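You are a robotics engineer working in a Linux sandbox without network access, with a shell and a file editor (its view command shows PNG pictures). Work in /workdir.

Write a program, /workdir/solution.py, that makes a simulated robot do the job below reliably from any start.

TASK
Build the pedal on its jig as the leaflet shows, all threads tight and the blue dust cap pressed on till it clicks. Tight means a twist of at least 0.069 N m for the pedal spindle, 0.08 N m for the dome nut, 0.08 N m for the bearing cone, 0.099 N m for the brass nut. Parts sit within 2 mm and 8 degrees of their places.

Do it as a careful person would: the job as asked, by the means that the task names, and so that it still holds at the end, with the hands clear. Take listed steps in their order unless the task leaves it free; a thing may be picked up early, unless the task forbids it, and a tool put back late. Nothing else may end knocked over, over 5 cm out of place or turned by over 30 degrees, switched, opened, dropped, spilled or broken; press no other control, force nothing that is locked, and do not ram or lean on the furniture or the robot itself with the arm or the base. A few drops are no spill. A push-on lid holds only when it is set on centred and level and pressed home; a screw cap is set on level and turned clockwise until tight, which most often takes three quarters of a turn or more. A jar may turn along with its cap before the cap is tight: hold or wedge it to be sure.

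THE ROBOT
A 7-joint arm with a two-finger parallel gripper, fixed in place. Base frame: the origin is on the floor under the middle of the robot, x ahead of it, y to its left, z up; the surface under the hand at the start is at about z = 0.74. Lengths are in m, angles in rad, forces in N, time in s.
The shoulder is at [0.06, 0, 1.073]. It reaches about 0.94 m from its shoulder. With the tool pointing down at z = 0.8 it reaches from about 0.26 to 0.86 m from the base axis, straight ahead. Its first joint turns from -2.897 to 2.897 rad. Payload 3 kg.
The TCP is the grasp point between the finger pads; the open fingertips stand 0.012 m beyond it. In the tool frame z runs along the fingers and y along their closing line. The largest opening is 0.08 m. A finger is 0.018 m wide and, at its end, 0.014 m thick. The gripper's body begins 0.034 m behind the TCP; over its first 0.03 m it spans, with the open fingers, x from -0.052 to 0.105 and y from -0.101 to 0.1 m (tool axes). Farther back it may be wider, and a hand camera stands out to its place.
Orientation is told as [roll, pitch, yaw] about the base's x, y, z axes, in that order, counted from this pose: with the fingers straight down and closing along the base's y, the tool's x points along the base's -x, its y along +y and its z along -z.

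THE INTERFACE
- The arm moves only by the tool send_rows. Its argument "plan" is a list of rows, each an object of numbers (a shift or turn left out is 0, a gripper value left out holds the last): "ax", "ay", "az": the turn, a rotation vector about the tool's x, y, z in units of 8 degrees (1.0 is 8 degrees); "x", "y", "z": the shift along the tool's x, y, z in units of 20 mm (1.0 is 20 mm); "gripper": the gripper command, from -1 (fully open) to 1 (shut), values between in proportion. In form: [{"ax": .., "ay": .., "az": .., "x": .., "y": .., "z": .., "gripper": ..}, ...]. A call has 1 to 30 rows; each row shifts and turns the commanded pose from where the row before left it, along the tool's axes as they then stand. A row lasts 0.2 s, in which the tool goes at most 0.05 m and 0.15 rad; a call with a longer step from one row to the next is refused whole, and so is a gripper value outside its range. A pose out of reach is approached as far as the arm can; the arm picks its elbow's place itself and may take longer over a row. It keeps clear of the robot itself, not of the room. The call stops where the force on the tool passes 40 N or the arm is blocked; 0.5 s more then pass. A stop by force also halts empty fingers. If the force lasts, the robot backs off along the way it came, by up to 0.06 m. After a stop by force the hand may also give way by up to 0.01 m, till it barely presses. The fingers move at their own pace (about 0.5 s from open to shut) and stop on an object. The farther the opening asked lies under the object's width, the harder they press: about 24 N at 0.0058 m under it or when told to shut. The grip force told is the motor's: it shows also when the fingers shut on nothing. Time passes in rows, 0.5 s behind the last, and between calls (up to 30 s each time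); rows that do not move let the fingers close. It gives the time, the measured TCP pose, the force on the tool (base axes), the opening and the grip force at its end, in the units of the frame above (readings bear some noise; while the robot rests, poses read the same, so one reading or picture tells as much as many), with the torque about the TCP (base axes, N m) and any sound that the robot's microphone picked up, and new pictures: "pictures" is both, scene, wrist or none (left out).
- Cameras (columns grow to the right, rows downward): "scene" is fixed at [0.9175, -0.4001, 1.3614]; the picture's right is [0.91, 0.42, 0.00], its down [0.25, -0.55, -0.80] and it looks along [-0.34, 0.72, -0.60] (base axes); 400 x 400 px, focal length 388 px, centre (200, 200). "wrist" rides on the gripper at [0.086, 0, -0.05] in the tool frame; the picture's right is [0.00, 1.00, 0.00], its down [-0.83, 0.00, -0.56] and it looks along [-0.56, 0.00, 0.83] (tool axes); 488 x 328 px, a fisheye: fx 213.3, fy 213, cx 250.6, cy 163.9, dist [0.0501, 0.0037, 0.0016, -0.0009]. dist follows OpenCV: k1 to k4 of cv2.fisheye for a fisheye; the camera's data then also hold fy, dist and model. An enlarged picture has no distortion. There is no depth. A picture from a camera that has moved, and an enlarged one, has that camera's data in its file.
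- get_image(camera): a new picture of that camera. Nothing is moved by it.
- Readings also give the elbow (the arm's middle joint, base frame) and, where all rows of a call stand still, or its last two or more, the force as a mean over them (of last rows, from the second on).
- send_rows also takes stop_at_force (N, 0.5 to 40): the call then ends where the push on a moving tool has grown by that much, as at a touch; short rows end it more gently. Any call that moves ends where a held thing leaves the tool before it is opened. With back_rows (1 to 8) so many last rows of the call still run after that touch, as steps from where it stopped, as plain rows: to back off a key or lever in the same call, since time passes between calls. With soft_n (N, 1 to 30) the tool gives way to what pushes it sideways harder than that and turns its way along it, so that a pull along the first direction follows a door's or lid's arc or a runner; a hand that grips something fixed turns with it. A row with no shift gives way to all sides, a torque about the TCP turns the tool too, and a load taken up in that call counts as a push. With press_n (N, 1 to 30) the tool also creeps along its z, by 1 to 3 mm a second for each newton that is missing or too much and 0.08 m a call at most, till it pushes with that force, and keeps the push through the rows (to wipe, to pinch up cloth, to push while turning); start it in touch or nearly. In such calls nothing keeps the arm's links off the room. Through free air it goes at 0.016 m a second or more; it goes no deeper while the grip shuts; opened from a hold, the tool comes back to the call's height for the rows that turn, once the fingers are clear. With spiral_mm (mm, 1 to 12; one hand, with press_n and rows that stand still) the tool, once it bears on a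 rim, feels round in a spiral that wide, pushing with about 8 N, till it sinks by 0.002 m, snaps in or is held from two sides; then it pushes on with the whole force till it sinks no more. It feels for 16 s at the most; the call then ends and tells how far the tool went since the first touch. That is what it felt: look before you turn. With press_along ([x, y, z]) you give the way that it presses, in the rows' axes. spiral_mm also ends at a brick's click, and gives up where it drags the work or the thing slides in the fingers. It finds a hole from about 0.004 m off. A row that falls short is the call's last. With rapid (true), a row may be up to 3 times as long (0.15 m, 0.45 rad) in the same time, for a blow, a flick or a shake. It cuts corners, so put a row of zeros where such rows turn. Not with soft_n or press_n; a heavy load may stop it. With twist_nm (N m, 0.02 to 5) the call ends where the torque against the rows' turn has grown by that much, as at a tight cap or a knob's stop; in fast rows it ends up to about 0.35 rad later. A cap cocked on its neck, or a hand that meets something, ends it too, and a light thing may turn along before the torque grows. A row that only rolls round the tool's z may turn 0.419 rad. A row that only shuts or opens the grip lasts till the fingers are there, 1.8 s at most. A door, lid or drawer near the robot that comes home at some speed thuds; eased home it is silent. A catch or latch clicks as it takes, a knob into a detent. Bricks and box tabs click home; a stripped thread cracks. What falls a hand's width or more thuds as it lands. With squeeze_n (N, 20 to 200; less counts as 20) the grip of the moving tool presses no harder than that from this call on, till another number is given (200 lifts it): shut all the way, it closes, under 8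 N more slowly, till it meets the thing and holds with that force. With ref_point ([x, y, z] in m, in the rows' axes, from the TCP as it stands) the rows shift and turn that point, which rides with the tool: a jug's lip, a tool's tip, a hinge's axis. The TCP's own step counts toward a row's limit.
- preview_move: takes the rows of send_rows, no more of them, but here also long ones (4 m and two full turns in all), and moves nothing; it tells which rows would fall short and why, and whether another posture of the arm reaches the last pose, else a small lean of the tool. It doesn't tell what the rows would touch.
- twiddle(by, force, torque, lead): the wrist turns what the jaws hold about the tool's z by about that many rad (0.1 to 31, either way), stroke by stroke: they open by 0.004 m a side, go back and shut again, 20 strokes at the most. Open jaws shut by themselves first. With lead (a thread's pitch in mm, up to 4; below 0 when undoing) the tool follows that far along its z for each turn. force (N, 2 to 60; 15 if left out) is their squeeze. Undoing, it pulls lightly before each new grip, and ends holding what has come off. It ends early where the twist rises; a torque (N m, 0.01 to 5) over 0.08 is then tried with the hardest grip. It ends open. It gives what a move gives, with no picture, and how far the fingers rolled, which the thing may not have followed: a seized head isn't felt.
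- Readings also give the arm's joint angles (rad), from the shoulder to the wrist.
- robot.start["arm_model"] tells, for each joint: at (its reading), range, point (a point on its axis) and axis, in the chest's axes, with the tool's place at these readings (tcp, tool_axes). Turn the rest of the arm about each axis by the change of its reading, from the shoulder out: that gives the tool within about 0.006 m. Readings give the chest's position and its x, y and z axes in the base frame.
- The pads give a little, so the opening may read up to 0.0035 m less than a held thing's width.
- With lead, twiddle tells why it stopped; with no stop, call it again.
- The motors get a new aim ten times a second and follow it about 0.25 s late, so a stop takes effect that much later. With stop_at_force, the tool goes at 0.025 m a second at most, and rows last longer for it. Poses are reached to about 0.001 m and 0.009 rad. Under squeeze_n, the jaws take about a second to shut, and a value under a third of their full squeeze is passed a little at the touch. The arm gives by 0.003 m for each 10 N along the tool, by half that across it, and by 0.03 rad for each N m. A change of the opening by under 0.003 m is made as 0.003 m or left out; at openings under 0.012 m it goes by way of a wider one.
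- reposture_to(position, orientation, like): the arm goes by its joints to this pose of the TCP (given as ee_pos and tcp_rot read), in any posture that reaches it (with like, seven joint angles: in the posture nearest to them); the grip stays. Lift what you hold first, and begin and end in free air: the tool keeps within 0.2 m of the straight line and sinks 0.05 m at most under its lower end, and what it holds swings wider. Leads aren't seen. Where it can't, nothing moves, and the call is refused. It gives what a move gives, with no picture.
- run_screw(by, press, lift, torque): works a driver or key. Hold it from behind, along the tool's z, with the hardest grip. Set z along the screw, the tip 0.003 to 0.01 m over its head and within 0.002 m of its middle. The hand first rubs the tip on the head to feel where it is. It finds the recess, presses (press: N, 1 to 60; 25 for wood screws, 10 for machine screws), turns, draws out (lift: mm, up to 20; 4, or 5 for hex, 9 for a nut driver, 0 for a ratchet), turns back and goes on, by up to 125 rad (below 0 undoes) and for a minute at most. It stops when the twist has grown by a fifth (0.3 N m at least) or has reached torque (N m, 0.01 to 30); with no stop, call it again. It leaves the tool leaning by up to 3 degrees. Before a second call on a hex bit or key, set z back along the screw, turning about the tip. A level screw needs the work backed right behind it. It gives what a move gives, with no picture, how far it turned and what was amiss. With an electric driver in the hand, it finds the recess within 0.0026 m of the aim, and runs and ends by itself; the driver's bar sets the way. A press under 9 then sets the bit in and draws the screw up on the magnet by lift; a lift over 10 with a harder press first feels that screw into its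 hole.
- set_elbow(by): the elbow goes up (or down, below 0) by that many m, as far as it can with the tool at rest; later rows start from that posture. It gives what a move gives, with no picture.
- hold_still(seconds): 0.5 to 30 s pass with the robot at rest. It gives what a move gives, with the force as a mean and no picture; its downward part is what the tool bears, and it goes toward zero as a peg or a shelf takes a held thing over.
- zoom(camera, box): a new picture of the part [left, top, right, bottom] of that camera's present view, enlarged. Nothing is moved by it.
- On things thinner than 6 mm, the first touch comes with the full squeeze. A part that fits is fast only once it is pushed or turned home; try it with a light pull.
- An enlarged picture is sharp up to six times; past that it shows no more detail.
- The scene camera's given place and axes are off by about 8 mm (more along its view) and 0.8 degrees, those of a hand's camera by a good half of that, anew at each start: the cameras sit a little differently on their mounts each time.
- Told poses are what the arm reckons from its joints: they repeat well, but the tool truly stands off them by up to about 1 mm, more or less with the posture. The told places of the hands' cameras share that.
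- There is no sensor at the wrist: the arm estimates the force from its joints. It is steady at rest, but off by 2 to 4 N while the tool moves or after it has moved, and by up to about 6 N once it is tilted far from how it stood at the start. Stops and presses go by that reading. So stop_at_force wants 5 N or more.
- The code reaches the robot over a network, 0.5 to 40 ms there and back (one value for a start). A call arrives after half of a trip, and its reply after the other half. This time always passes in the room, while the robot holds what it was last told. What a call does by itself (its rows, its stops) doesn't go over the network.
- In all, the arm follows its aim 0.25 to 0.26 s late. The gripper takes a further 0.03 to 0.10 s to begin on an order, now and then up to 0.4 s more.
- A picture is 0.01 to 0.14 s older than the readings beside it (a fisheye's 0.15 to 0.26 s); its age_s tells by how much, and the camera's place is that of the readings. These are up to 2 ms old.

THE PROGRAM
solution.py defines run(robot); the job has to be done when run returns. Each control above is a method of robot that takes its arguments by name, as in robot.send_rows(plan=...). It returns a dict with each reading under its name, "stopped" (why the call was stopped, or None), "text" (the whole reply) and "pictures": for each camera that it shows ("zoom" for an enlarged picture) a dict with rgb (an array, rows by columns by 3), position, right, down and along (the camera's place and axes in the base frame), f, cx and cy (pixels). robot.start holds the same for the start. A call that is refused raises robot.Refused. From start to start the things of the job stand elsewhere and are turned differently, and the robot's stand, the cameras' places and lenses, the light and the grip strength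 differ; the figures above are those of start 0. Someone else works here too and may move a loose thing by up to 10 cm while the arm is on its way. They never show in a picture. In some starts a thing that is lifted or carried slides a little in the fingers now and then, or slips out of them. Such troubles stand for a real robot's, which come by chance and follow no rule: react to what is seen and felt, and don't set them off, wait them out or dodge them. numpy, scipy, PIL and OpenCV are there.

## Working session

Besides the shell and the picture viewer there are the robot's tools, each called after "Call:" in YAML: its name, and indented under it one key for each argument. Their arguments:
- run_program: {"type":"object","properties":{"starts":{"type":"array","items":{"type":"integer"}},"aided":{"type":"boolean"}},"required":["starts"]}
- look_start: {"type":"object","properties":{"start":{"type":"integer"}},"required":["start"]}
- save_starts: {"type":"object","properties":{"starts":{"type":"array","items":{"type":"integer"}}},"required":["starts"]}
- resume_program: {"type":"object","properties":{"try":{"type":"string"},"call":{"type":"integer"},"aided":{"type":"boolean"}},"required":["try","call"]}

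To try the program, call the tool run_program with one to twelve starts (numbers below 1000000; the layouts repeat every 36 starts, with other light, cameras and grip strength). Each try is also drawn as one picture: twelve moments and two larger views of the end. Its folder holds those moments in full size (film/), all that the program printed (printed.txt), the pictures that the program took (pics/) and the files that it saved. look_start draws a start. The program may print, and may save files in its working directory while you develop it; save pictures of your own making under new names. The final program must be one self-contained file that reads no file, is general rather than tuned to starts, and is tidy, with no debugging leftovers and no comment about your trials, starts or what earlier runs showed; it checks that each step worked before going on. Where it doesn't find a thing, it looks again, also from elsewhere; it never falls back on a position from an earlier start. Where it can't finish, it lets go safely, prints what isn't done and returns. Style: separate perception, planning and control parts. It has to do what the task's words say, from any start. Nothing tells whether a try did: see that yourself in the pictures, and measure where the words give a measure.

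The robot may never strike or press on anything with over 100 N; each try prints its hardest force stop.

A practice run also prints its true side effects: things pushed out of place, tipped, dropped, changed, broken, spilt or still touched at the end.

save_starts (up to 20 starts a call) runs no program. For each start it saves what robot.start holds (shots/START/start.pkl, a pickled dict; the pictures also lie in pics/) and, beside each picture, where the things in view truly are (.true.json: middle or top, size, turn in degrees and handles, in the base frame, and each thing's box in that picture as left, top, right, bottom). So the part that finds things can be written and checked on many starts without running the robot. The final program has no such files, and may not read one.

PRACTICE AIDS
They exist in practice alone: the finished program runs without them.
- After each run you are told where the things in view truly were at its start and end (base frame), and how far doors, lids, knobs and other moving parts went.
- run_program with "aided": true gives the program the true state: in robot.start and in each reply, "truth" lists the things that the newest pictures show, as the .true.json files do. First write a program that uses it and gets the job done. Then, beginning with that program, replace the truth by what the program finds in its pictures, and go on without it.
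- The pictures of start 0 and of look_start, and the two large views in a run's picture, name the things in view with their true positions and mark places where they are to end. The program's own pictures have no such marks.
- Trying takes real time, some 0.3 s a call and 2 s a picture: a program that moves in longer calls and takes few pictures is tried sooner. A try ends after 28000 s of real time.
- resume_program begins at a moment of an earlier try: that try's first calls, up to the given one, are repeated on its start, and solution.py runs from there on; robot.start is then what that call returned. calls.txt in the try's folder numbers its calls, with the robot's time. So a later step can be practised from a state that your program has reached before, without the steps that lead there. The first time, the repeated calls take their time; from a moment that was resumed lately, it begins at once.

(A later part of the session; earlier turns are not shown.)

```bash
cd /workdir; cat src/14_kinds.py src/20_world.py src/30_view.py
```

```text
UNSEEN, WOOD, BOARD, METAL, BLACK, TEAL, BLUE, RED, AMBER, BRASS = range(10)


@dataclass
class Kind:
    """What there is to know about a sort of thing in order to find it and to take it."""

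    shape: Shape
    colour: int
    period: float = 0       # degrees about its axis after which it looks the same; 0 if it is round
    rests: tuple = ()       # directions, other than its axis, that point up when it lies still
    pinches: tuple = ()     # heading of the closing line (None: any), width and contact points; best first
    reversible: bool = False    # whether it works either way up

    def orientations(self, step):
        """Its attitudes on a level surface, about `step` apart."""
        for up in (Z, *self.rests):
            on_end = abs(up[2]) == 1
            period = self.period * DEG if on_end else 2 * math.pi
            for share in steps(period, step)[1:]:
                yield rot(share * period * Z) @ turn_onto(up, Z)

    def twins(self):
        """The turns that leave it looking the same, but for the many of a round thing."""
        turns = [rot(angle * DEG * Z) for angle in range(0, 360, self.period or 360)]
        poses = [Pose(R=R) for R in turns]
        return poses + [pose.turned(math.pi * X, self.shape.centre) for pose in poses if self.reversible]


OVER, SIDE = (0, 0, -1), (1, 0, 0)
KINDS = {
    'spindle': Kind(spindle_shape(), BLACK, 0, [(1, 0, -0.09)], [(None, 10.8, [(0, 0, 99)])]),
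    'seal': Kind(ring_shape(14.1, 10.1, 0, 4.5).done(), RED, 0, [], [(None, 28.2, [(0, 0, 2.2)])], True),
    'cage': Kind(cage_shape(), BRASS, 0, [], [(None, 21.6, [(0, 0, 2)])], True),
    'rod plate': Kind(rod_plate_shape(), METAL, 180, [(0, 0.98, -0.18), (0.98, 0, -0.19)],
                      [(0, 65.8, [(0, 0, 70)])]),
    'barrel': Kind(barrel_shape(), METAL, 0, [SIDE], [(None, 17, [(0, 0, 63)])], True),
    'block': Kind(block_shape(), BLACK, 360, [OVER, SIDE, (-1, 0, 0), (0, 1, 0), (0, -1, 0)],
                  [(90, 25.4, [(3, 0, 62)])]),
    'reflector': Kind(Shape().prism(box(3.7, 15.6), 0, 57.9).done(), AMBER, 180, [SIDE],
                      [(90, 15.6, [(0, 0, 54)])], True),
    'cup plate': Kind(cup_plate_shape(), METAL, 180, [OVER], [(90, 34, [(0, 0, 1.5)])]),
    'dome nut': Kind(dome_nut_shape(), METAL, 60, [OVER, SIDE], [(0, 11, [(0, 0, 4.5)])]),
    'cone': Kind(cone_shape(), BLACK, 60, [OVER, (0.96, 0, -0.29)], [(0, 15, [(0, 0, 9)])]),
    'washer': Kind(ring_shape(9, 4.8, 0, 2).done(), METAL, 0, [], [(None, 18, [(0, 0, 1.2)])], True),
    'brass nut': Kind(Shape(1.0).prism(hexagon(13), 0, 7).circle(4.1, 7).circle(4.1, 0).done(), BRASS, 60,
                      [SIDE], [(0, 13, [(0, 0, 4)])], True),
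    'cap': Kind(Shape().lathe([(15.5, 0), (15.5, 24.1), (12, 28.1)]).circle(13.4, 0).done(), BLUE, 0,
                [OVER, SIDE], [(None, 31, [(0, 0, 17)])]),
}
JIG = Kind(jig_shape(), TEAL, 360)
LEAFLET = Kind(leaflet_shape(), METAL, 360)

# What each board carries when it is stocked: the part and the place of its foot (mm).
STOCK = ([('seal', -60, -94, 24), ('cage', 0, -94, 22), ('cage', 60, -94, 22), ('cup plate', 0, -42, 24),
          ('barrel', 39, 83, 10), ('spindle', -46, 81, 12)],
         [('washer', 0, -40, 22), ('cone', -58, -40, 20), ('brass nut', 58, -40, 20),
          ('reflector', -58, 21, 10), ('reflector', 0, 21, 10)])
BOARDS = (Kind(board_shape([((-60, -94), (12, 24), (9, 28)), ((0, -94), (9, 22), (5.2, 25)),
                            ((60, -94), (9, 22), (5.2, 25)), ((0, -42), (9, 24), (4.5, 28)),
                            ((0, 17), (9, 22), (4.5, 28)), ((39, 83), (5, 30)), ((-46, 81), (12, 31))]), BOARD, 360),
          Kind(board_shape([((0, -40), (7.5, 22), (3.4, 24)), ((-58, -40), (5.3, 20), (3.3, 30)),
                            ((58, -40), (5.3, 20), (3.3, 26)), ((58, 20), (12.5, 13)), ((-30, -93), (2.4, 16)),
                            ((30, -93), (2.4, 16)), ((-48, 84), (2.8, 25)), ((38, 83), (2.8, 25))],
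                           holders=[(-58, 21), (0, 21)]), BOARD, 360))

FINGERS = {side: finger_shape(side) for side in (1, -1)}
PALM = Shape().solid(box(56, 202), -100, box(50, 202), -34).done(halo=0)
HAND = hand_shape()
CAMERA_MOUNT = Pose(np.array([87.55, 0.61, -51.0]) * MM, rot([-0.46816, -0.46731, 1.51953]))


class Thing:
    """Something on the bench. It has no pose while its place is unknown."""

    def __init__(self, name, kind, pose=None, deck=None):
        self.name, self.kind, self.shape, self.pose = name, kind, kind.shape, pose
        self.deck = deck    # half length, half width and height of a flat top that things can stand on

    @property
    def centre(self):
        return self.pose(self.shape.centre)


class World:
    """What the robot knows of the bench."""

    def __init__(self):
        self.level = 0.74
        self.jig = Thing('jig', JIG, deck=(0.056, 0.037, 0.012))
        self.leaflet = Thing('leaflet', LEAFLET)
        self.boards = [Thing('board', kind, deck=(0.087, 0.117, 0.01)) for kind in BOARDS]
        self.clutter = []
        self.parts = []

    def known(self, without=()):
        things = [self.jig, self.leaflet] + self.boards + self.clutter + self.parts
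        return [thing for thing in things if thing.pose is not None and thing not in without]

    def bodies(self, without=()):
        return [(thing.shape, thing.pose) for thing in self.known(without)]

    def floor(self, points):
        """Height of the table, board or jig base under each point."""
        heights = np.full(np.shape(points)[:-1], self.level)
        for thing in [self.jig] + self.boards:
            if thing.pose is not None:
                local = (points - thing.pose.p) @ thing.pose.R
                heights[(np.abs(local[..., :2]) < thing.deck[:2]).all(-1)] = self.level + thing.deck[2]
        return heights

# ----------------------------------------------------------------------------------------------
# Perception
# ----------------------------------------------------------------------------------------------

class View:
    """A picture with its camera. Pixel (0, 0) is the top left corner of the first pixel."""

    def __init__(self, picture):
        self.rgb = np.ascontiguousarray(picture['rgb'])
        self.size = np.array(self.rgb.shape[1::-1])
        axes = np.array([picture['right'], picture['down'], picture['along']], float).T
        self.told = Pose(picture['position'], Rotation.from_matrix(axes).as_matrix())
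        self.pose = self.told
        self.swivel = Pose()    # from the real camera to this picture's
        self.f = np.array([picture['f'], picture.get('fy', picture['f'])], float)
        self.c = np.array([picture['cx'], picture['cy']], float)
        self.dist = np.array(picture['dist'], float) if picture.get('model') == 'fisheye' else None
        self.hand = []          # the hand's shapes and their poses in the camera's frame

    def _bent(self, angle):
        return angle * (1 + sum(k * angle ** (2 * i + 2) for i, k in enumerate(self.dist)))

    def project(self, points, pose=None):
        pose = pose or self.pose
        q = (points - pose.p) @ pose.R
        if self.dist is None:
            return q[..., :2] / np.maximum(q[..., 2:], 1e-4) * self.f + self.c
        r = np.maximum(np.linalg.norm(q[..., :2], axis=-1, keepdims=True), 1e-9)
        return q[..., :2] / r * self._bent(np.arctan2(r, q[..., 2:])) * self.f + self.c

    def rays(self, pixels):
        q = (np.asarray(pixels, float) - self.c) / self.f
        r = np.maximum(np.linalg.norm(q, axis=-1, keepdims=True), 1e-9)
        angles = np.linspace(0, 1.5, 300)
        angle = np.arctan(r) if self.dist is None else np.interp(r, self._bent(angles), angles)
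        return np.concatenate([q / r * np.sin(angle), np.cos(angle)], -1) @ self.pose.R.T

    def on_level(self, pixels, z):
        rays = self.rays(pixels)
        return self.pose.p + rays * (z - self.pose.p[2]) / np.minimum(rays[..., 2:], -1e-3)

    def inside(self, pixels, margin=2):
        return ((pixels > margin) & (pixels < self.size - margin)).all(-1)

    def scale(self, point):
        """Pixels per metre at a point."""
        way = point - self.pose.p
        return self.f[0] / (np.linalg.norm(way) if self.dist is not None else max(way @ self.pose.R[:, 2], 0.02))

    def tone(self):
        """Brightness and two colour differences on a logarithmic scale."""
        r, g, b = cv2.split(cv2.log(cv2.GaussianBlur(self.rgb.astype(np.float32), (0, 0), 0.7) + 14))
        return cv2.merge([(r + g + b) / 3, r - b, 1.2 * (g - (r + b) / 2)])

    def colours(self):
        """The colour class of each pixel, judged against the bench's wood."""
        r, g, b = cv2.split(cv2.log(cv2.GaussianBlur(self.rgb.astype(np.float32), (0, 0), 1.0) + 6))
        light, red, blue = (r + g + b) / 3, r - g, b - g
        probes = np.stack([light[::5, ::5], red[::5, ::5], blue[::5, ::5]], -1).reshape(-1, 3)
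        wood = probes[(probes[:, 1] > 0.08) & (probes[:, 2] < -0.15) & (probes[:, 2] > -0.6)]
        if len(wood) > 0.05 * len(probes):
            wood = np.median(wood[wood[:, 0] <= np.percentile(wood[:, 0], 60)], 0)
        else:
            wood = np.median(probes[:, 0]), 0.25, -0.3
        light, red, blue = light - wood[0], red - wood[1], blue - wood[2]
        classes = np.full(light.shape, WOOD, np.uint8)
        grey = blue - red > 0.27
        for colour, where in ((BOARD, (light > 0.1) & (red < -0.03)), (METAL, grey),
                              (BLACK, (light < -0.95) | grey & (light < -0.45)), (TEAL, red < -0.35),
                              (BLUE, blue > 0.48), (BRASS, blue < -0.17), (AMBER, (blue < -0.25) & (red > 0.13)),
                              (RED, red + blue > 0.3), (UNSEEN, self.rgb.max(2) == 0)):
            classes[where] = colour
        return classes

    def crop(self, points, margin, pixel=0.0):
        """The part around the points, with pixels no finer than `pixel`; None if they are out of view."""
        points = np.atleast_2d(points)
        scale, pixels = self.scale(points.mean(0)), self.project(points)
        low = np.maximum(pixels.min(0) - margin * scale, 0).astype(int)
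        high = np.minimum(pixels.max(0) + margin * scale, self.size).astype(int)
        size = ((high - low) / max(1, pixel * scale)).astype(int)
        if (size < 12).any():
            return None
        window, part = np.s_[low[1]:high[1], low[0]:high[0]], copy.copy(self)
        part.__dict__.pop('tone', None)
        part.rgb = cv2.resize(self.rgb[window], tuple(size), interpolation=cv2.INTER_AREA)
        part.colours = cv2.resize(self.colours[window], tuple(size), interpolation=cv2.INTER_NEAREST_EXACT)
        part.size, part.f, part.c = size, self.f * size / (high - low), (self.c - low) * size / (high - low)
        return part

    def colour_at(self, points):
        pixels = self.project(points)
        column, row = np.moveaxis(np.clip(pixels, 0, self.size - 1).astype(int), -1, 0)
        ahead = (points - self.pose.p) @ self.pose.R[:, 2] > 0
        return np.where(self.inside(pixels) & ahead, self.colours[row, column], UNSEEN)

    def covered(self, solids, grow):
        """The pixels that the convex solids (arrays of corners) cover, widened by `grow` pixels."""
        mask = np.zeros(self.rgb.shape[:2], np.uint8)
        for corners in solids:
            pixels = np.clip(self.project(corners), -1e4, 1e4).astype(np.int32)
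            cv2.fillConvexPoly(mask, cv2.convexHull(pixels), 1)
        return cv2.dilate(mask, np.ones((2 * grow + 1,) * 2, np.uint8)) > 0

    def hidden(self, points, others=()):
        """Which of the points the hand or the other (shape, pose) pairs hide."""
        hidden = np.zeros(len(points), bool)
        for shape, pose in [(s, self.pose @ p) for s, p in self.hand] + list(others):
            back = pose.inv()
            local, eye = back(points), back(self.pose.p)
            rays = unit(local - eye)
            to_centre = shape.centre - eye
            near = ~hidden & (to_centre @ to_centre - (rays @ to_centre) ** 2 < (shape.radius + MM) ** 2)
            if near.any():
                hidden[near] = shape.hides(local[near], eye)
        return hidden


def sample(image, pixels):
    pixels = (pixels - 0.5).astype(np.float32)
    return cv2.remap(image, pixels[..., 0], pixels[..., 1], cv2.INTER_LINEAR, borderMode=cv2.BORDER_REPLICATE)


def visible_contour(view, shape, pose, others=(), most=500):
    """Points and tangents (shape's frame) of the shape's edges that show in the view."""
    eye = pose.inv()(view.pose.p)
    points, tangents = shape.contour(eye)
    keep = np.flatnonzero(view.inside(view.project(pose(points))))
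    keep = keep[::1 + len(keep) // (2 * most)]
    keep = keep[~shape.hides(points[keep], eye)]
    keep = keep[~view.hidden(pose(points[keep]), others)]
    return points[keep], tangents[keep]


def image_normals(view, points, tangents):
    pixels = view.project(points)
    run = unit(view.project(points + 1e-4 * tangents) - pixels)
    return pixels, np.stack([-run[:, 1], run[:, 0]], 1)


def find_edges(view, pixels, normals, reach):
    """Offset along each normal to the best edge within `reach` pixels, and that edge's strength."""
    step = max(0.5, reach / 14)
    offsets = np.arange(-round(reach / step) - 3, round(reach / step) + 4) * step
    lines = pixels[:, None] + offsets[None, :, None] * normals[:, None]
    run = np.stack([normals[:, 1], -normals[:, 0]], 1)[:, None]
    profile = sum(sample(view.tone, lines + k * run) for k in (-1.5, 0, 1.5)) / 3
    k = 2 if step < 0.8 else 1
    slope = np.linalg.norm(profile[:, 2 * k:] - profile[:, :-2 * k], axis=2)
    offsets = offsets[k:-k]
    mid, left, right = slope[:, 1:-1], slope[:, :-2], slope[:, 2:]
    merit = (mid >= left) * (mid > right) * np.sqrt(mid) * np.exp(-0.7 * (offsets[1:-1] / reach) ** 2)
    best = (np.arange(len(pixels)), merit.argmax(1))
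    curve = np.minimum(left[best] - 2 * mid[best] + right[best], -1e-6)
    fine = np.clip(0.5 * (left[best] - right[best]) / curve, -0.5, 0.5)
    return offsets[1:-1][best[1]] + fine * step, mid[best] * (merit[best] > 0)


def edge_weight(strength):
    return np.clip((strength - 0.025) / 0.1, 0, 1)
```

```bash
cd /workdir; cat src/32_fit.py src/34_search.py
```

```text
def robust(residuals, reach):
    return 1 / (1 + (residuals / (0.35 * reach)) ** 2) ** 2


def measure_edges(view, shape, pose, reach, others=(), raw=False):
    """Compares the shape's edges with the picture's.

    Gives for each edge point its place, the direction in which a shift would show, how far
    along that the picture's edge lies (metres) and how much that edge can be trusted.
    """
    if raw:
        points, tangents = shape.edges[:, :3], shape.edges[:, 3:]
        keep = view.inside(view.project(pose(points)))
        points, tangents = points[keep], tangents[keep]
    else:
        points, tangents = visible_contour(view, shape, pose, others)
    if len(points) < 4:
        return None
    points = pose(points)
    pixels, normals = image_normals(view, points, tangents @ pose.R.T)
    gradient = np.stack([((view.project(points + 1e-5 * e) - pixels) * normals).sum(1) for e in (X, Y, Z)], 1)
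    scale = np.linalg.norm(gradient, axis=1) / 1e-5
    offset, strength = find_edges(view, pixels, normals, max(1.5, reach * np.median(scale)))
    return points, unit(gradient), offset / scale, edge_weight(strength), 1 / np.median(scale)


def fit_pose(shape, pose, views, spread, others=(), reaches=(3, 2, 1.3, 0.8, 0.5, 0.35), prior=None,
             axes=None, pivot=None, slack=0.15 * MM):
    """Moves a pose until the shape's edges lie on those of the pictures.

    `spread` holds the prior's deviations (three in mm, three in degrees) along `axes`, and
    `pivot` is the point of the shape that they refer to. Each view may be off by `slack`.
    """
    prior = prior or pose
    axes = np.eye(3) if axes is None else axes
    pivot = shape.centre if pivot is None else pivot
    frame = np.kron(np.eye(2), axes)
    stiffness = frame @ np.diag(1 / (np.array(spread) * np.repeat([MM, DEG], 3)) ** 2) @ frame.T
    for reach in np.array(reaches) * MM:
        centre = pose(pivot)
        found = [m for m in (measure_edges(view, shape, pose, reach, others) for view in views) if m]
        drift = np.r_[centre - prior(pivot), rotvec(pose.R @ prior.R.T)]
        jacobians = [np.hstack([m[1], np.cross(m[0] - centre, m[1])]) for m in found]
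        step, shifts = np.zeros(6), np.zeros((len(found), 3))
        for rounds in range(6):
            H, g, blocks = stiffness.copy(), -stiffness @ drift, []
            for (_, _, offset, trust, pixel), J, shift in zip(found, jacobians, shifts):
                width = max(reach, 1.5 * pixel) * (2 if rounds == 0 else 1)
                noise = max(0.5 * pixel, 0.06 * MM, 0.12 * reach)
                w = trust * robust(offset - J @ step - J[:, :3] @ shift, width) * min(1, 60 / len(J)) / noise ** 2
                Hv, gv = J.T @ (J * w[:, None]), J.T @ (w * offset)
                inverse = np.linalg.inv(Hv[:3, :3] + np.eye(3) / slack ** 2)
                H += Hv - Hv[:, :3] @ inverse @ Hv[:3]
                g += gv - Hv[:, :3] @ inverse @ gv[:3]
                blocks.append((inverse, Hv, gv))
            step = np.linalg.solve(H, g)
            shifts = np.array([inverse @ (gv[:3] - Hv[:3] @ step) for inverse, Hv, gv in blocks]).reshape(-1, 3)
        pose = pose.turned(step[3:], centre).shifted(step[:3])
    return pose


def edge_support(shape, pose, views, others=()):
    """The share of the shape's visible edges that the pictures confirm, and how many were tried."""
    good = total = 0
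    for view in views:
        found = measure_edges(view, shape, pose, 0.8 * MM, others)
        if found:
            _, _, offset, trust, pixel = found
            good += (np.minimum(1, 2.5 * trust) * np.exp(-0.5 * (offset / max(0.3 * MM, 0.7 * pixel)) ** 2)).sum()
            total += len(offset)
    return good / max(total, 1), total


class Calibration:
    """How the wrist camera truly sits on the hand, and the offsets of the joints' readings."""

    PRIOR = np.r_[[4 * MM] * 3, [0.6 * DEG] * 3, [0.001] * 5]

    def __init__(self, kinematics):
        self.kinematics = kinematics
        self.values = np.zeros(11)

    @property
    def camera(self):
        return Pose(self.values[:3], rot(self.values[3:6]))

    def arm(self, joints):
        """The transform from the told frame to the true one in this posture."""
        points, axes = self.kinematics.axes(joints)
        turns = axes[1:6] * self.values[6:, None]
        return Pose(np.cross(points[1:6], turns).sum(0), rot(turns.sum(0)))

    def apply(self, view):
        view.pose = self.arm(view.joints) @ view.told @ self.camera @ view.swivel
        back = (CAMERA_MOUNT @ self.camera @ view.swivel).inv()
        view.tool = view.pose @ back
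        view.hand = [(PALM, back)] + [(FINGERS[s], back @ Pose(s * view.opening / 2 * Y)) for s in FINGERS]

    def solve(self, jig, jig_views, finger_views, reaches):
        """Fits the calibration and the jig's pose to views of the jig and of the fingers."""
        for reach in np.array(reaches) * MM:
            rows = []
            for view in jig_views + finger_views:
                self.apply(view)
                of_jig = any(view is v for v in jig_views)
                targets = [(JIG.shape, jig)] if of_jig else [(s, view.pose @ p) for s, p in view.hand[1:]]
                for shape, pose in targets:
                    found = measure_edges(view, shape, pose, reach, raw=not of_jig)
                    if found:
                        rows.append(self._rows(view, found, jig if of_jig else None, reach))
            stiffness = np.diag(1 / np.r_[self.PRIOR, [20 * MM] * 3, 0.1] ** 2)
            step, shifts = np.zeros(15), np.zeros((len(rows), 3))
            for rounds in range(6):
                H, g, blocks = stiffness.copy(), -stiffness @ np.r_[self.values, np.zeros(4)], []
                for (J, S, offset, weight, slack), shift in zip(rows, shifts):
                    w = weight * robust(offset - J @ step - S @ shift, reach * (2 if rounds == 0 else 1))
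                    cross = S.T @ (J * w[:, None])
                    inverse = np.linalg.inv(S.T @ (S * w[:, None]) + np.eye(3) / slack ** 2)
                    own = S.T @ (w * offset)
                    H += J.T @ (J * w[:, None]) - cross.T @ inverse @ cross
                    g += J.T @ (w * offset) - cross.T @ inverse @ own
                    blocks.append((inverse, cross, own))
                step = np.linalg.solve(H, g)
                shifts = np.array([inverse @ (own - cross @ step) for inverse, cross, own in blocks])
            self.values += step[:11]
            jig = jig.turned(step[14] * Z).shifted(step[11:14])
        for view in jig_views + finger_views:
            self.apply(view)
        return jig

    def _rows(self, view, found, jig, reach):
        points, ways, offset, trust, pixel = found
        J = np.zeros((len(points), 15))
        J[:, :3] = -ways @ view.pose.R
        J[:, 3:6] = -np.cross(points - view.pose.p, ways) @ view.pose.R
        if jig is not None:
            for k, (point, axis) in enumerate(list(zip(*self.kinematics.axes(view.joints)))[1:6]):
                J[:, 6 + k] = -np.cross(points - point, ways) @ axis
            J[:, 11:14] = ways
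            J[:, 14] = np.cross(points - jig.p, ways)[:, 2]
        weight = trust * min(1, 60 / len(points)) / max(0.5 * pixel, 0.06 * MM, 0.12 * reach) ** 2
        return J, ways, offset, weight, (0.05 if jig is None else 0.15) * MM


class Eye:
    """Takes calibrated pictures."""

    def __init__(self, robot, arm):
        self.robot, self.arm = robot, arm
        self.calibration = arm.calibration
        picture = (robot.start.get('pictures') or {}).get('wrist')
        self.lens = View(picture or robot.get_image(camera='wrist')['pictures']['wrist'])

    def _wrap(self, picture):
        view = View(picture)
        view.joints, view.opening = self.arm.joints, self.arm.opening
        self.calibration.apply(view)
        return view

    def camera_at(self, tool):
        return tool @ CAMERA_MOUNT @ self.calibration.camera

    def wide(self):
        self.arm.settle()
        return self._wrap(self.robot.get_image(camera='wrist')['pictures']['wrist'])

    def window(self, points, tool):
        """The square of the wide picture that holds the points, or None if they lie outside it."""
        pixels = self.lens.project(np.atleast_2d(points), self.camera_at(tool))
        low, high = np.maximum(pixels.min(0), 0), np.minimum(pixels.max(0), self.lens.size)
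        if (high < low).any():
            return None
        half = np.clip((high - low).max() / 2, 28, 125)
        centre = np.clip((low + high) / 2, half, self.lens.size - half)
        return [float(x) for x in (*(centre - half), *(centre + half))]

    def close(self, points, margin=6 * MM):
        """An enlarged picture of the points and their surroundings, or None if they are out of view."""
        self.arm.settle()
        around = margin * np.vstack([np.eye(3), -np.eye(3)])
        window = self.window((np.atleast_2d(points)[:, None] + around).reshape(-1, 3), self.arm.pose)
        if window is None:
            return None
        view = self._wrap(self.robot.zoom(camera='wrist', box=window)['pictures']['zoom'])
        self.arm.sighted(view.tool)
        return view

    def panorama(self, frame, span, pixel=0.5 * MM):
        """Joins enlarged pictures into one that looks straight down on a rectangle of the bench."""
        wide = self.wide()
        eye, R = wide.pose.p, frame.R * [1, -1, -1]
        size = np.round(np.array(span) / pixel).astype(int)
        centre = size / 2 - ((frame.p - eye) @ R)[:2] / pixel
        total = np.zeros((size[1], size[0], 4), np.float32)
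        view = View(dict(rgb=total[..., :3], position=eye, right=R[:, 0], down=R[:, 1], along=R[:, 2],
                         f=(eye[2] - frame.p[2]) / pixel, cx=centre[0], cy=centre[1]))
        cuts = [steps(length, 0.28) * n for length, n in zip(span, size)]
        for xs, ys in itertools.product(*[zip(cut, cut[1:]) for cut in cuts]):
            corners = np.array(list(itertools.product(xs, ys)))
            tile = self.close(view.on_level(corners, frame.p[2]), 12 * MM)
            if tile is None:
                continue
            probes = np.stack(np.meshgrid(*[np.linspace(10, n - 10, 30) for n in tile.size]), -1)
            seen = wide.project(tile.pose.p + tile.rays(probes))
            gains = sample(wide.rgb, seen).sum(2) / (sample(tile.rgb, probes).sum(2) + 1.0)
            fade = [np.clip(np.minimum(np.arange(n), np.arange(n)[::-1]) / 40, 0, 1) for n in tile.size[::-1]]
            layer = np.dstack([tile.rgb * np.median(gains), np.ones(tile.size[::-1])]) * np.outer(*fade)[..., None]
            source = tile.project(view.on_level(corners, frame.p[2]))
            warp = cv2.getPerspectiveTransform(np.float32(source - 0.5), np.float32(corners - 0.5))
            total += cv2.warpPerspective(layer.astype(np.float32), warp, tuple(map(int, size)))
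        view.rgb = np.clip(total[..., :3] / np.maximum(total[..., 3:], 1e-6), 0, 255).astype(np.uint8)
        view.told, view.joints, view.opening = wide.told, wide.joints, wide.opening
        view.swivel = wide.pose.inv() @ view.pose
        self.calibration.apply(view)
        return view


class Matcher:
    """Scores rough poses of one kind of thing against the edges and colours of several views."""

    WAYS = 8

    def __init__(self, kind, views, centre, span, step, others=()):
        self.kind, self.step, self.others = kind, step, others
        self.maps = []
        around = centre + (kind.shape.radius + span) * np.array(list(itertools.product((-1, 1), (-1, 1), (0,))))
        around = np.vstack([around, centre + kind.shape.radius * Z])
        for view in views:
            if view.inside(view.project(centre), -0.5 * span * view.scale(centre)):
                part = view.crop(around, 0.01, step / 3)
                if part is not None:
                    self.maps.append((part, self._cues(part, step * part.scale(centre))))

    def _cues(self, view, cell):
        """Nearness to an edge of each direction, and to the right colour."""
        dx, dy = (cv2.Sobel(view.tone, cv2.CV_32F, *order) / 8 for order in ((1, 0), (0, 1)))
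        xx, xy, yy = (dx * dx).sum(2), (dx * dy).sum(2), (dy * dy).sum(2)
        slopes = [np.sqrt(np.abs(c * c * xx + 2 * c * s * xy + s * s * yy))
                  for c, s, _ in map(along, np.arange(self.WAYS) * math.pi / self.WAYS)]
        reach = np.ones((2 * max(1, round(cell / 3)) + 1,) * 2, np.uint8)
        cues = []
        for k, slope in enumerate(slopes):
            edge = np.clip((slope - 1.5 * slopes[k - self.WAYS // 2] - 0.008) / 0.035, 0, 1).astype(np.float32)
            near = cv2.GaussianBlur(cv2.dilate(edge, reach), (0, 0), cell / 3)
            cues.append(near - 0.6 * cv2.blur(near, (int(7 * cell) | 1,) * 2))
        cues.append(cv2.GaussianBlur(np.float32(view.colours == self.kind.colour), (0, 0), cell / 2))
        return np.array(cues)

    def scores(self, pose, shifts):
        """The score of the pose under each of the shifts."""
        shape, total, weight = self.kind.shape, np.zeros(len(shifts)), 0
        centre = pose(shape.centre)
        for view, cues in self.maps:
            points, tangents = visible_contour(view, shape, pose, self.others, most=70)
            if len(points) < 8:
                continue
            pixels, normals = image_normals(view, pose(points), tangents @ pose.R.T)
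            ways = np.round(np.arctan2(normals[:, 1], normals[:, 0]) / math.pi * self.WAYS).astype(int) % self.WAYS
            core = view.project(pose(shape.core[:20]))
            core = core[view.inside(core)]
            layers = np.r_[ways, np.full(len(core), self.WAYS)]
            shares = np.r_[np.ones(len(ways)), np.full(len(core), 0.35 * len(ways) / max(len(core), 1))]
            moved = np.round(view.project(centre + shifts) - view.project(centre)).astype(np.int32)
            pixels = np.vstack([pixels, core]).astype(np.int32)
            places = (layers * view.size[1] + pixels[:, 1]) * view.size[0] + pixels[:, 0]
            total += cues.take((moved[:, 1] * view.size[0] + moved[:, 0])[:, None] + places, mode='clip') @ shares
            weight += len(ways)
        return total / (weight + 10)

    def best(self, pose, shifts):
        scores = self.scores(pose, shifts)
        return scores.max(), pose.shifted(shifts[scores.argmax()])

    def climb(self, score, pose, turn, level=False):
        """Turns and shifts a pose step by step while its score rises."""
        shifts = self.step * lattice(2, 2, 0 if level else 2) * 0.7
        axes = [Z] if level else [*pose.R.T[:2 if not self.kind.period else 3]]
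        for _ in range(6):
            centre = pose(self.kind.shape.centre)
            tried = [pose] + [pose.turned(sign * turn * axis, centre) for axis in axes for sign in (1, -1)]
            gain, better = max((self.best(p, shifts) for p in tried), key=lambda found: found[0])
            if gain < score + 0.004:
                break
            score, pose = gain, better
        return score, pose


def lattice(*counts):
    return np.array(list(itertools.product(*[range(-n, n + 1) for n in counts])), float)


def likeness(kind, pose, views, others=()):
    """How well the views bear out that the thing has this pose: about 1 if they do, under 0.5 if not."""
    support, count = edge_support(kind.shape, pose, views, others)
    core = pose(kind.shape.core)
    colours = np.concatenate([view.colour_at(core[~view.hidden(core, others)]) for view in views] + [[]])
    share = np.sum(colours == kind.colour) / (np.sum(colours != UNSEEN) + 5)
    return support * count / (count + 25) * (0.6 + 0.5 * min(1, share / (0.15 if kind.colour in (METAL, BRASS) else 0.6)))


def crops(views, kind, pose, margin=0.012):
    parts = [view.crop(pose(kind.shape.hull), margin) for view in views]
    return [part for part in parts if part is not None]


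def search(kind, views, seed, span, world, others=(), orientations=None, level=False):
    """Looks for a thing around a seed. Gives its best poses with their likeness, best first.

    The seed is a point and the direction from which it was seen.
    """
    shape, (point, sight) = kind.shape, seed
    step = np.clip(shape.radius / 18, 0.8 * MM, 7 * MM)
    matcher = Matcher(kind, views, point, span, step, [] if shape.radius > 0.03 else others)
    n = math.ceil(span / step)
    floors = np.unique(np.round(world.floor(point + 0.6 * shape.radius * lattice(1, 1, 0)), 2))
    floors = [world.level] if level else floors if point[2] < world.level + 0.045 else [None]
    found = []
    for R, floor in itertools.product(orientations or kind.orientations(1.7 * step / shape.radius), floors):
        height = point[2] if floor is None else floor - ((shape.hull - shape.centre) @ R[2]).min()
        centre = point + sight * (height - point[2]) / sight[2]
        found.append(matcher.best(Pose(centre - R @ shape.centre, R), step * lattice(n, n, 0)))
    found.sort(key=lambda item: -item[0])
    distinct = []
    for score, pose in found:
        if score > 0.75 * found[0][0] and not any(alike(kind, pose, other, 0.35) for _, other in distinct):
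            distinct.append((score, pose))
            if len(distinct) == (2 if level else 5):
                break
    results = []
    for score, pose in distinct:
        _, pose = matcher.climb(score, pose, 1.7 * step / shape.radius, level)
        parts = crops(views, kind, pose)
        spread = (4, 4, 0.3, 0.05, 0.05, 5) if level else (4, 4, 4, 6, 6, 8)
        pose = fit_pose(shape, pose, parts, spread, others, np.array([1.2, 0.9, 0.6, 0.4]) * step / MM + 0.3)
        results.append((likeness(kind, pose, parts, others), pose))
    return sorted(results, key=lambda item: -item[0])


def alike(kind, a, b, angle):
    """Whether two poses show the thing in about the same place and attitude."""
    if np.linalg.norm(a(kind.shape.centre) - b(kind.shape.centre)) > angle * kind.shape.radius + 2 * MM:
        return False
    if not kind.period:
        return max((a @ twin).R[:, 2] @ b.R[:, 2] for twin in kind.twins()) > math.cos(angle)
    return min((a @ twin).gap(b)[1] for twin in kind.twins()) < angle
```

```bash
cd /workdir; cat src/40_kin.py src/42_space.py src/60_arm.py
```

```text
# ----------------------------------------------------------------------------------------------
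# Planning
# ----------------------------------------------------------------------------------------------

DOWN = np.diag([-1.0, 1.0, -1.0])


def tool_axes(yaw, lean=0.0):
    """The tool's axes with the camera facing `yaw` and the fingers leaning that way by `lean`."""
    return rot(yaw * Z) @ rot(-lean * Y) @ DOWN


def facing(tool):
    """The heading in which the hand's camera looks."""
    return heading(np.cross(tool.R[:, 1], Z))


class Kinematics:
    def __init__(self, start):
        model = start['arm_model']
        chest = Pose(start['chest position'], np.array(start['chest axes'], float).T)
        self.zero = np.array(model['at'], float)
        self.limits = np.array(model['range'], float)
        self.points = chest(np.array(model['point'], float))
        self.directions = unit(np.array(model['axis'], float)) @ chest.R.T
        self.tool = chest @ Pose(model['tcp'], Rotation.from_matrix(np.array(model['tool_axes']).T).as_matrix())
        self.shoulder = self.points[0]

    def chain(self, joints):
        """Point and direction of each joint's axis, and the tool's pose."""
        R, p = np.eye(3), np.zeros(3)
        points, axes = np.empty((7, 3)), np.empty((7, 3))
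        for i, angle in enumerate(joints - self.zero):
            points[i], axes[i] = R @ self.points[i] + p, R @ self.directions[i]
            R = R @ rot(self.directions[i] * angle)
            p = points[i] - R @ self.points[i]
        return points, axes, Pose(p, R) @ self.tool

    def axes(self, joints):
        return self.chain(joints)[:2]

    def solve(self, target, seed, tidy=0.0, rounds=40):
        """Joint angles near the seed that reach the target, or None. `tidy` pulls the elbow upright."""
        q = np.array(seed, float)
        low, high = self.limits[:, 0] + 0.06, self.limits[:, 1] - 0.06
        low[3] = max(low[3], 0.56)
        for i in range(rounds):
            points, axes, tool = self.chain(q)
            error = np.r_[target.p - tool.p, 0.3 * cv2.Rodrigues(target.R @ tool.R.T)[0].ravel()]
            pull = np.zeros(7)
            pull[2] = -tidy * q[2] if i < 10 else 0
            if error @ error < 1e-8 and abs(pull[2]) < 0.01:
                return q
            J = np.vstack([np.cross(axes, tool.p - points).T, 0.3 * axes.T])
            for _ in range(3):
                inverse = J.T @ np.linalg.inv(J @ J.T + 1e-4 * np.eye(6))
                step = inverse @ (error - J @ pull) + pull
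                stuck = ((q <= low) & (step < 0)) | ((q >= high) & (step > 0))
                if not stuck.any():
                    break
                J[:, stuck], pull[stuck] = 0, 0
            q = np.clip(q + step * min(1, 0.5 / max(np.abs(step).max(), 1e-9)), low, high)
        return None

    def within_reach(self, target):
        """A quick test that is a little too generous."""
        flange = target.p - 0.207 * target.R[:, 2] - self.shoulder
        axial = flange @ target.R[:, 2]
        return math.hypot(axial, math.sqrt(max(flange @ flange - axial ** 2, 0)) - 0.088) < 0.7185

    def posture(self, target):
        """An elbow-up posture for the target, or None."""
        if not self.within_reach(target):
            return None
        wrist = target.p - 0.207 * target.R[:, 2] - self.shoulder
        bearing, span = heading(wrist), np.clip(np.hypot(*wrist[:2]), 0.35, 0.8)
        lift, bend = np.interp(span, [0.4, 0.6, 0.8], [0.1, 0.55, 1.2]), np.interp(span, [0.4, 0.6, 0.8], [2.5, 1.9, 0.7])
        roll = wrap(bearing - facing(target) + 0.785) - 0.785
        for swing in (0.0, 0.8, -0.8):
            seed = np.clip([bearing - swing, lift, swing, bend, 0, math.pi - lift - bend, roll], *self.limits.T)
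            q = self.solve(target, seed, 0.5 if swing == 0 else 0.0)
            if q is not None:
                return q
        return None

    def follow(self, joints, poses):
        """The postures in which the arm passes through the poses, or None if it cannot."""
        postures = []
        for pose in poses:
            q = self.solve(pose, joints, rounds=12)
            if q is None or np.abs(q - joints).max() > 0.7:
                return None
            postures.append(q)
            joints = q
        return postures



class Space:
    """The bench as an obstacle to the hand, the arm and what the hand holds."""

    def __init__(self, world, kinematics, bodies):
        self.world, self.kinematics = world, kinematics
        self.ceiling = world.level + 0.45
        cloud = np.vstack([np.zeros((0, 3))] + [pose(shape.skin) for shape, pose in bodies])
        self.cloud = cloud[np.argsort(cloud[:, 2])]
        self.heights = self.cloud[:, 2].copy()

    def touches(self, shape, pose, margin, floor_margin=None):
        corners = pose(shape.hull)
        low, high = corners.min(0) - margin, corners.max(0) + margin
        if low[2] < self.world.level + 0.015:
            if (corners[:, 2] - self.world.floor(corners)).min() < (margin if floor_margin is None else floor_margin):
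                return True
        near = self.cloud[slice(*np.searchsorted(self.heights, [low[2], high[2]]))]
        near = near[(near[:, 0] > low[0]) & (near[:, 0] < high[0])]
        near = (near[(near[:, 1] > low[1]) & (near[:, 1] < high[1])] - pose.p) @ pose.R
        near = near[((near > shape.low - margin) & (near < shape.high + margin)).all(1)]
        return len(near) > 0 and shape.distance(near).min() < margin

    def hand_fits(self, tool, opening, margin=MM):
        """Whether the fingers keep the margin, and the rest of the hand a little more."""
        return not (any(self.touches(FINGERS[side], tool @ Pose(side * opening / 2 * Y), margin, 0.6 * margin)
                        for side in FINGERS) or self.touches(HAND, tool, margin + 1.5 * MM))

    def arm_fits(self, joints):
        points, _, tool = self.kinematics.chain(joints)
        elbow, wrist, flange = points[3], points[5], tool([0, 0, -0.207])
        for a, b, radius in ((elbow, wrist, 0.085), (wrist, flange, 0.07)):
            lowest = min(a[2], b[2]) - radius
            near = self.cloud[np.searchsorted(self.heights, lowest):] - a
            share = np.clip(near @ (b - a) / ((b - a) @ (b - a)), 0, 1)
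            if lowest < self.world.level or (np.linalg.norm(near - np.outer(share, b - a), axis=1) < radius).any():
                return False
        return True

    def posture(self, tool):
        """A posture that reaches the pose with the arm clear of everything, or None."""
        joints = self.kinematics.posture(tool)
        return joints if joints is not None and self.arm_fits(joints) else None

    def passable(self, tool, opening, load, margin):
        """`load` is the shape and the hold of what the hand carries, or None."""
        return self.hand_fits(tool, opening, margin) and not (load and self.touches(load[0], tool @ load[1], 0.7 * margin))

    def route(self, start, joints, goal, goal_joints, opening, load):
        """Poses that lead up, across and down to the goal, crossing as low as is safe."""
        turn, change = wrap(facing(goal) - facing(start)), goal_joints - joints
        turn += 2 * math.pi * round((change[0] + change[2] - change[6] - turn) / (2 * math.pi))
        unturned = Pose(goal.p, rot(-turn * Z) @ goal.R)
        distance, angle = start.gap(unturned)
        sweep = np.linalg.norm((goal.p - start.p)[:2]) + 0.12 * (abs(turn) + angle)
        margin = np.clip(0.3 * sweep, MM, 12 * MM)

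        def crossing(height, shares):
            rise = np.maximum(height - np.array([start.p[2], goal.p[2]]), 0)
            return [start.toward(unturned, s).turned(s * turn * Z).shifted(rise @ [1 - s, s] * Z) for s in shares]

        for height in np.arange(min(start.p[2], goal.p[2]), max(goal.p[2], start.p[2], self.ceiling) + 0.01, 0.01):
            if all(self.passable(tool, opening, load, margin) for tool in crossing(height, steps(sweep, 0.015))):
                break
        across = crossing(height, steps(max(distance / 0.036, (abs(turn) + angle) / 0.135), 1))
        up = between(start, across[0], 0.03, 1) + across[:1] if height > start.p[2] else []
        down = across[-1:] + between(across[-1], goal, 0.03, 1) if height > goal.p[2] else []
        return up + across[1:] + down

    def swing(self, start, joints, goal, opening, load):
        """Two poses above start and goal, between which the joints can turn freely, and the end posture."""
        found = None
        for height in np.arange(max(start.p[2], goal.p[2]), max(goal.p[2], start.p[2], self.ceiling) + 0.02, 0.02):
            first, last = (pose.shifted((height - pose.p[2]) * Z) for pose in (start, goal))
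            rising, end = self.kinematics.follow(joints, between(start, first, 0.04, 1)), self.posture(last)
            if rising is None or end is None:
                continue
            found = first, last, end
            change = end - rising[-1]
            tools = (self.kinematics.chain(rising[-1] + s * change)[2] for s in steps(np.abs(change).max(), 0.06))
            if all(self.passable(tool.shifted(-0.02 * Z), opening, load, 0.025) for tool in tools):
                return found
        return found if found and found[0].p[2] > self.ceiling - 0.05 else None

# ----------------------------------------------------------------------------------------------
# Control
# ----------------------------------------------------------------------------------------------

class Trouble(Exception):
    """A step did not go as planned."""


class Arm:
    """Moves the tool to poses of the calibrated frame and keeps the latest readings."""

    def __init__(self, robot):
        self.robot = robot
        self.kinematics = Kinematics(robot.start)
        self.calibration = Calibration(self.kinematics)
        self.sounds = []
        self._read(robot.start)
        self._aim = self._told

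    def _read(self, reply):
        self.reply = reply
        self.joints = np.array(reply['joint angles'], float)
        self.opening = reply['opening']
        self.force = np.array(reply.get('mean force', reply['contact_force']), float)
        self._told = Pose(reply['ee_pos'], Rotation.from_euler('xyz', reply['tcp_rot']).as_matrix() @ DOWN)
        self._error = self.calibration.arm(self.joints)
        self.pose = self._error @ self._told
        self._settled = False
        return reply

    def sighted(self, tool):
        """Takes the tool's pose from the camera's, which is read more finely."""
        self.pose = tool

    @property
    def aim(self):
        return self._error @ self._aim

    def settle(self):
        if not self._settled:
            self.wait(0.5)

    def wait(self, seconds):
        self._read(self.robot.hold_still(seconds=seconds))
        self._settled = True

    def _rows(self, poses):
        rows, last = [], self._aim
        for pose in poses:
            pose = self._error.inv() @ pose
            step = last.inv() @ pose
            values = np.r_[step.p / 0.02, rotvec(step.R) / (8 * DEG)]
            rows.append({k: float(v) for k, v in zip(('x', 'y', 'z', 'ax', 'ay', 'az'), values)})
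            last = pose
        return rows, last

    def run(self, poses, opening=None, **options):
        """Passes through the poses; gives the reason if the robot stopped on the way."""
        for i in range(0, len(poses), 30):
            rows, last = self._rows(poses[i:i + 30])
            if opening is not None:
                rows[0]['gripper'] = float(np.clip(1 - opening / 0.04, -1, 1))
            before = self._aim
            reply = self._read(self.robot.send_rows(plan=rows, **options))
            self._aim = last
            stopped = reply['stopped']
            if stopped and "row's line" in stopped:
                way = unit(last.p - before.p)
                self._aim = Pose(last.p + way * ((self._told.p - last.p) @ way), last.R)
            distance, angle = self._aim.gap(self._told)
            if distance > 8 * MM or angle > 4 * DEG or (stopped and "row's line" not in stopped):
                self._aim = self._told
            if stopped:
                return stopped
        return None

    def move(self, target, step=0.035, turn=0.13, **options):
        return self.run(between(self.aim, target, step, turn), **options)

    def shift(self, by, step=0.01, **options):
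        return self.move(self.aim.shifted(by), step, **options)

    def grip(self, opening, **options):
        self.run([self.aim], opening, **options)

    def can_pass(self, poses):
        """Asks the robot whether it can follow these poses from its present posture."""
        poses = poses[len(poses) // 30::1 + len(poses) // 30][:29] + poses[-1:]
        return 'would fall short' not in self.robot.preview_move(plan=self._rows(poses)[0])['text']

    def reposture(self, target, joints):
        told = self.calibration.arm(joints).inv() @ target
        angles = Rotation.from_matrix(told.R @ DOWN).as_euler('xyz')
        reply = self._read(self.robot.reposture_to(position=told.p.tolist(), orientation=angles.tolist(),
                                                   like=[float(q) for q in joints]))
        self._aim = self._told if reply['stopped'] else told
        return reply['stopped']

    def twiddle(self, **options):
        reply = self._read(self.robot.twiddle(**options))
        self._aim = self._told
        return reply
```

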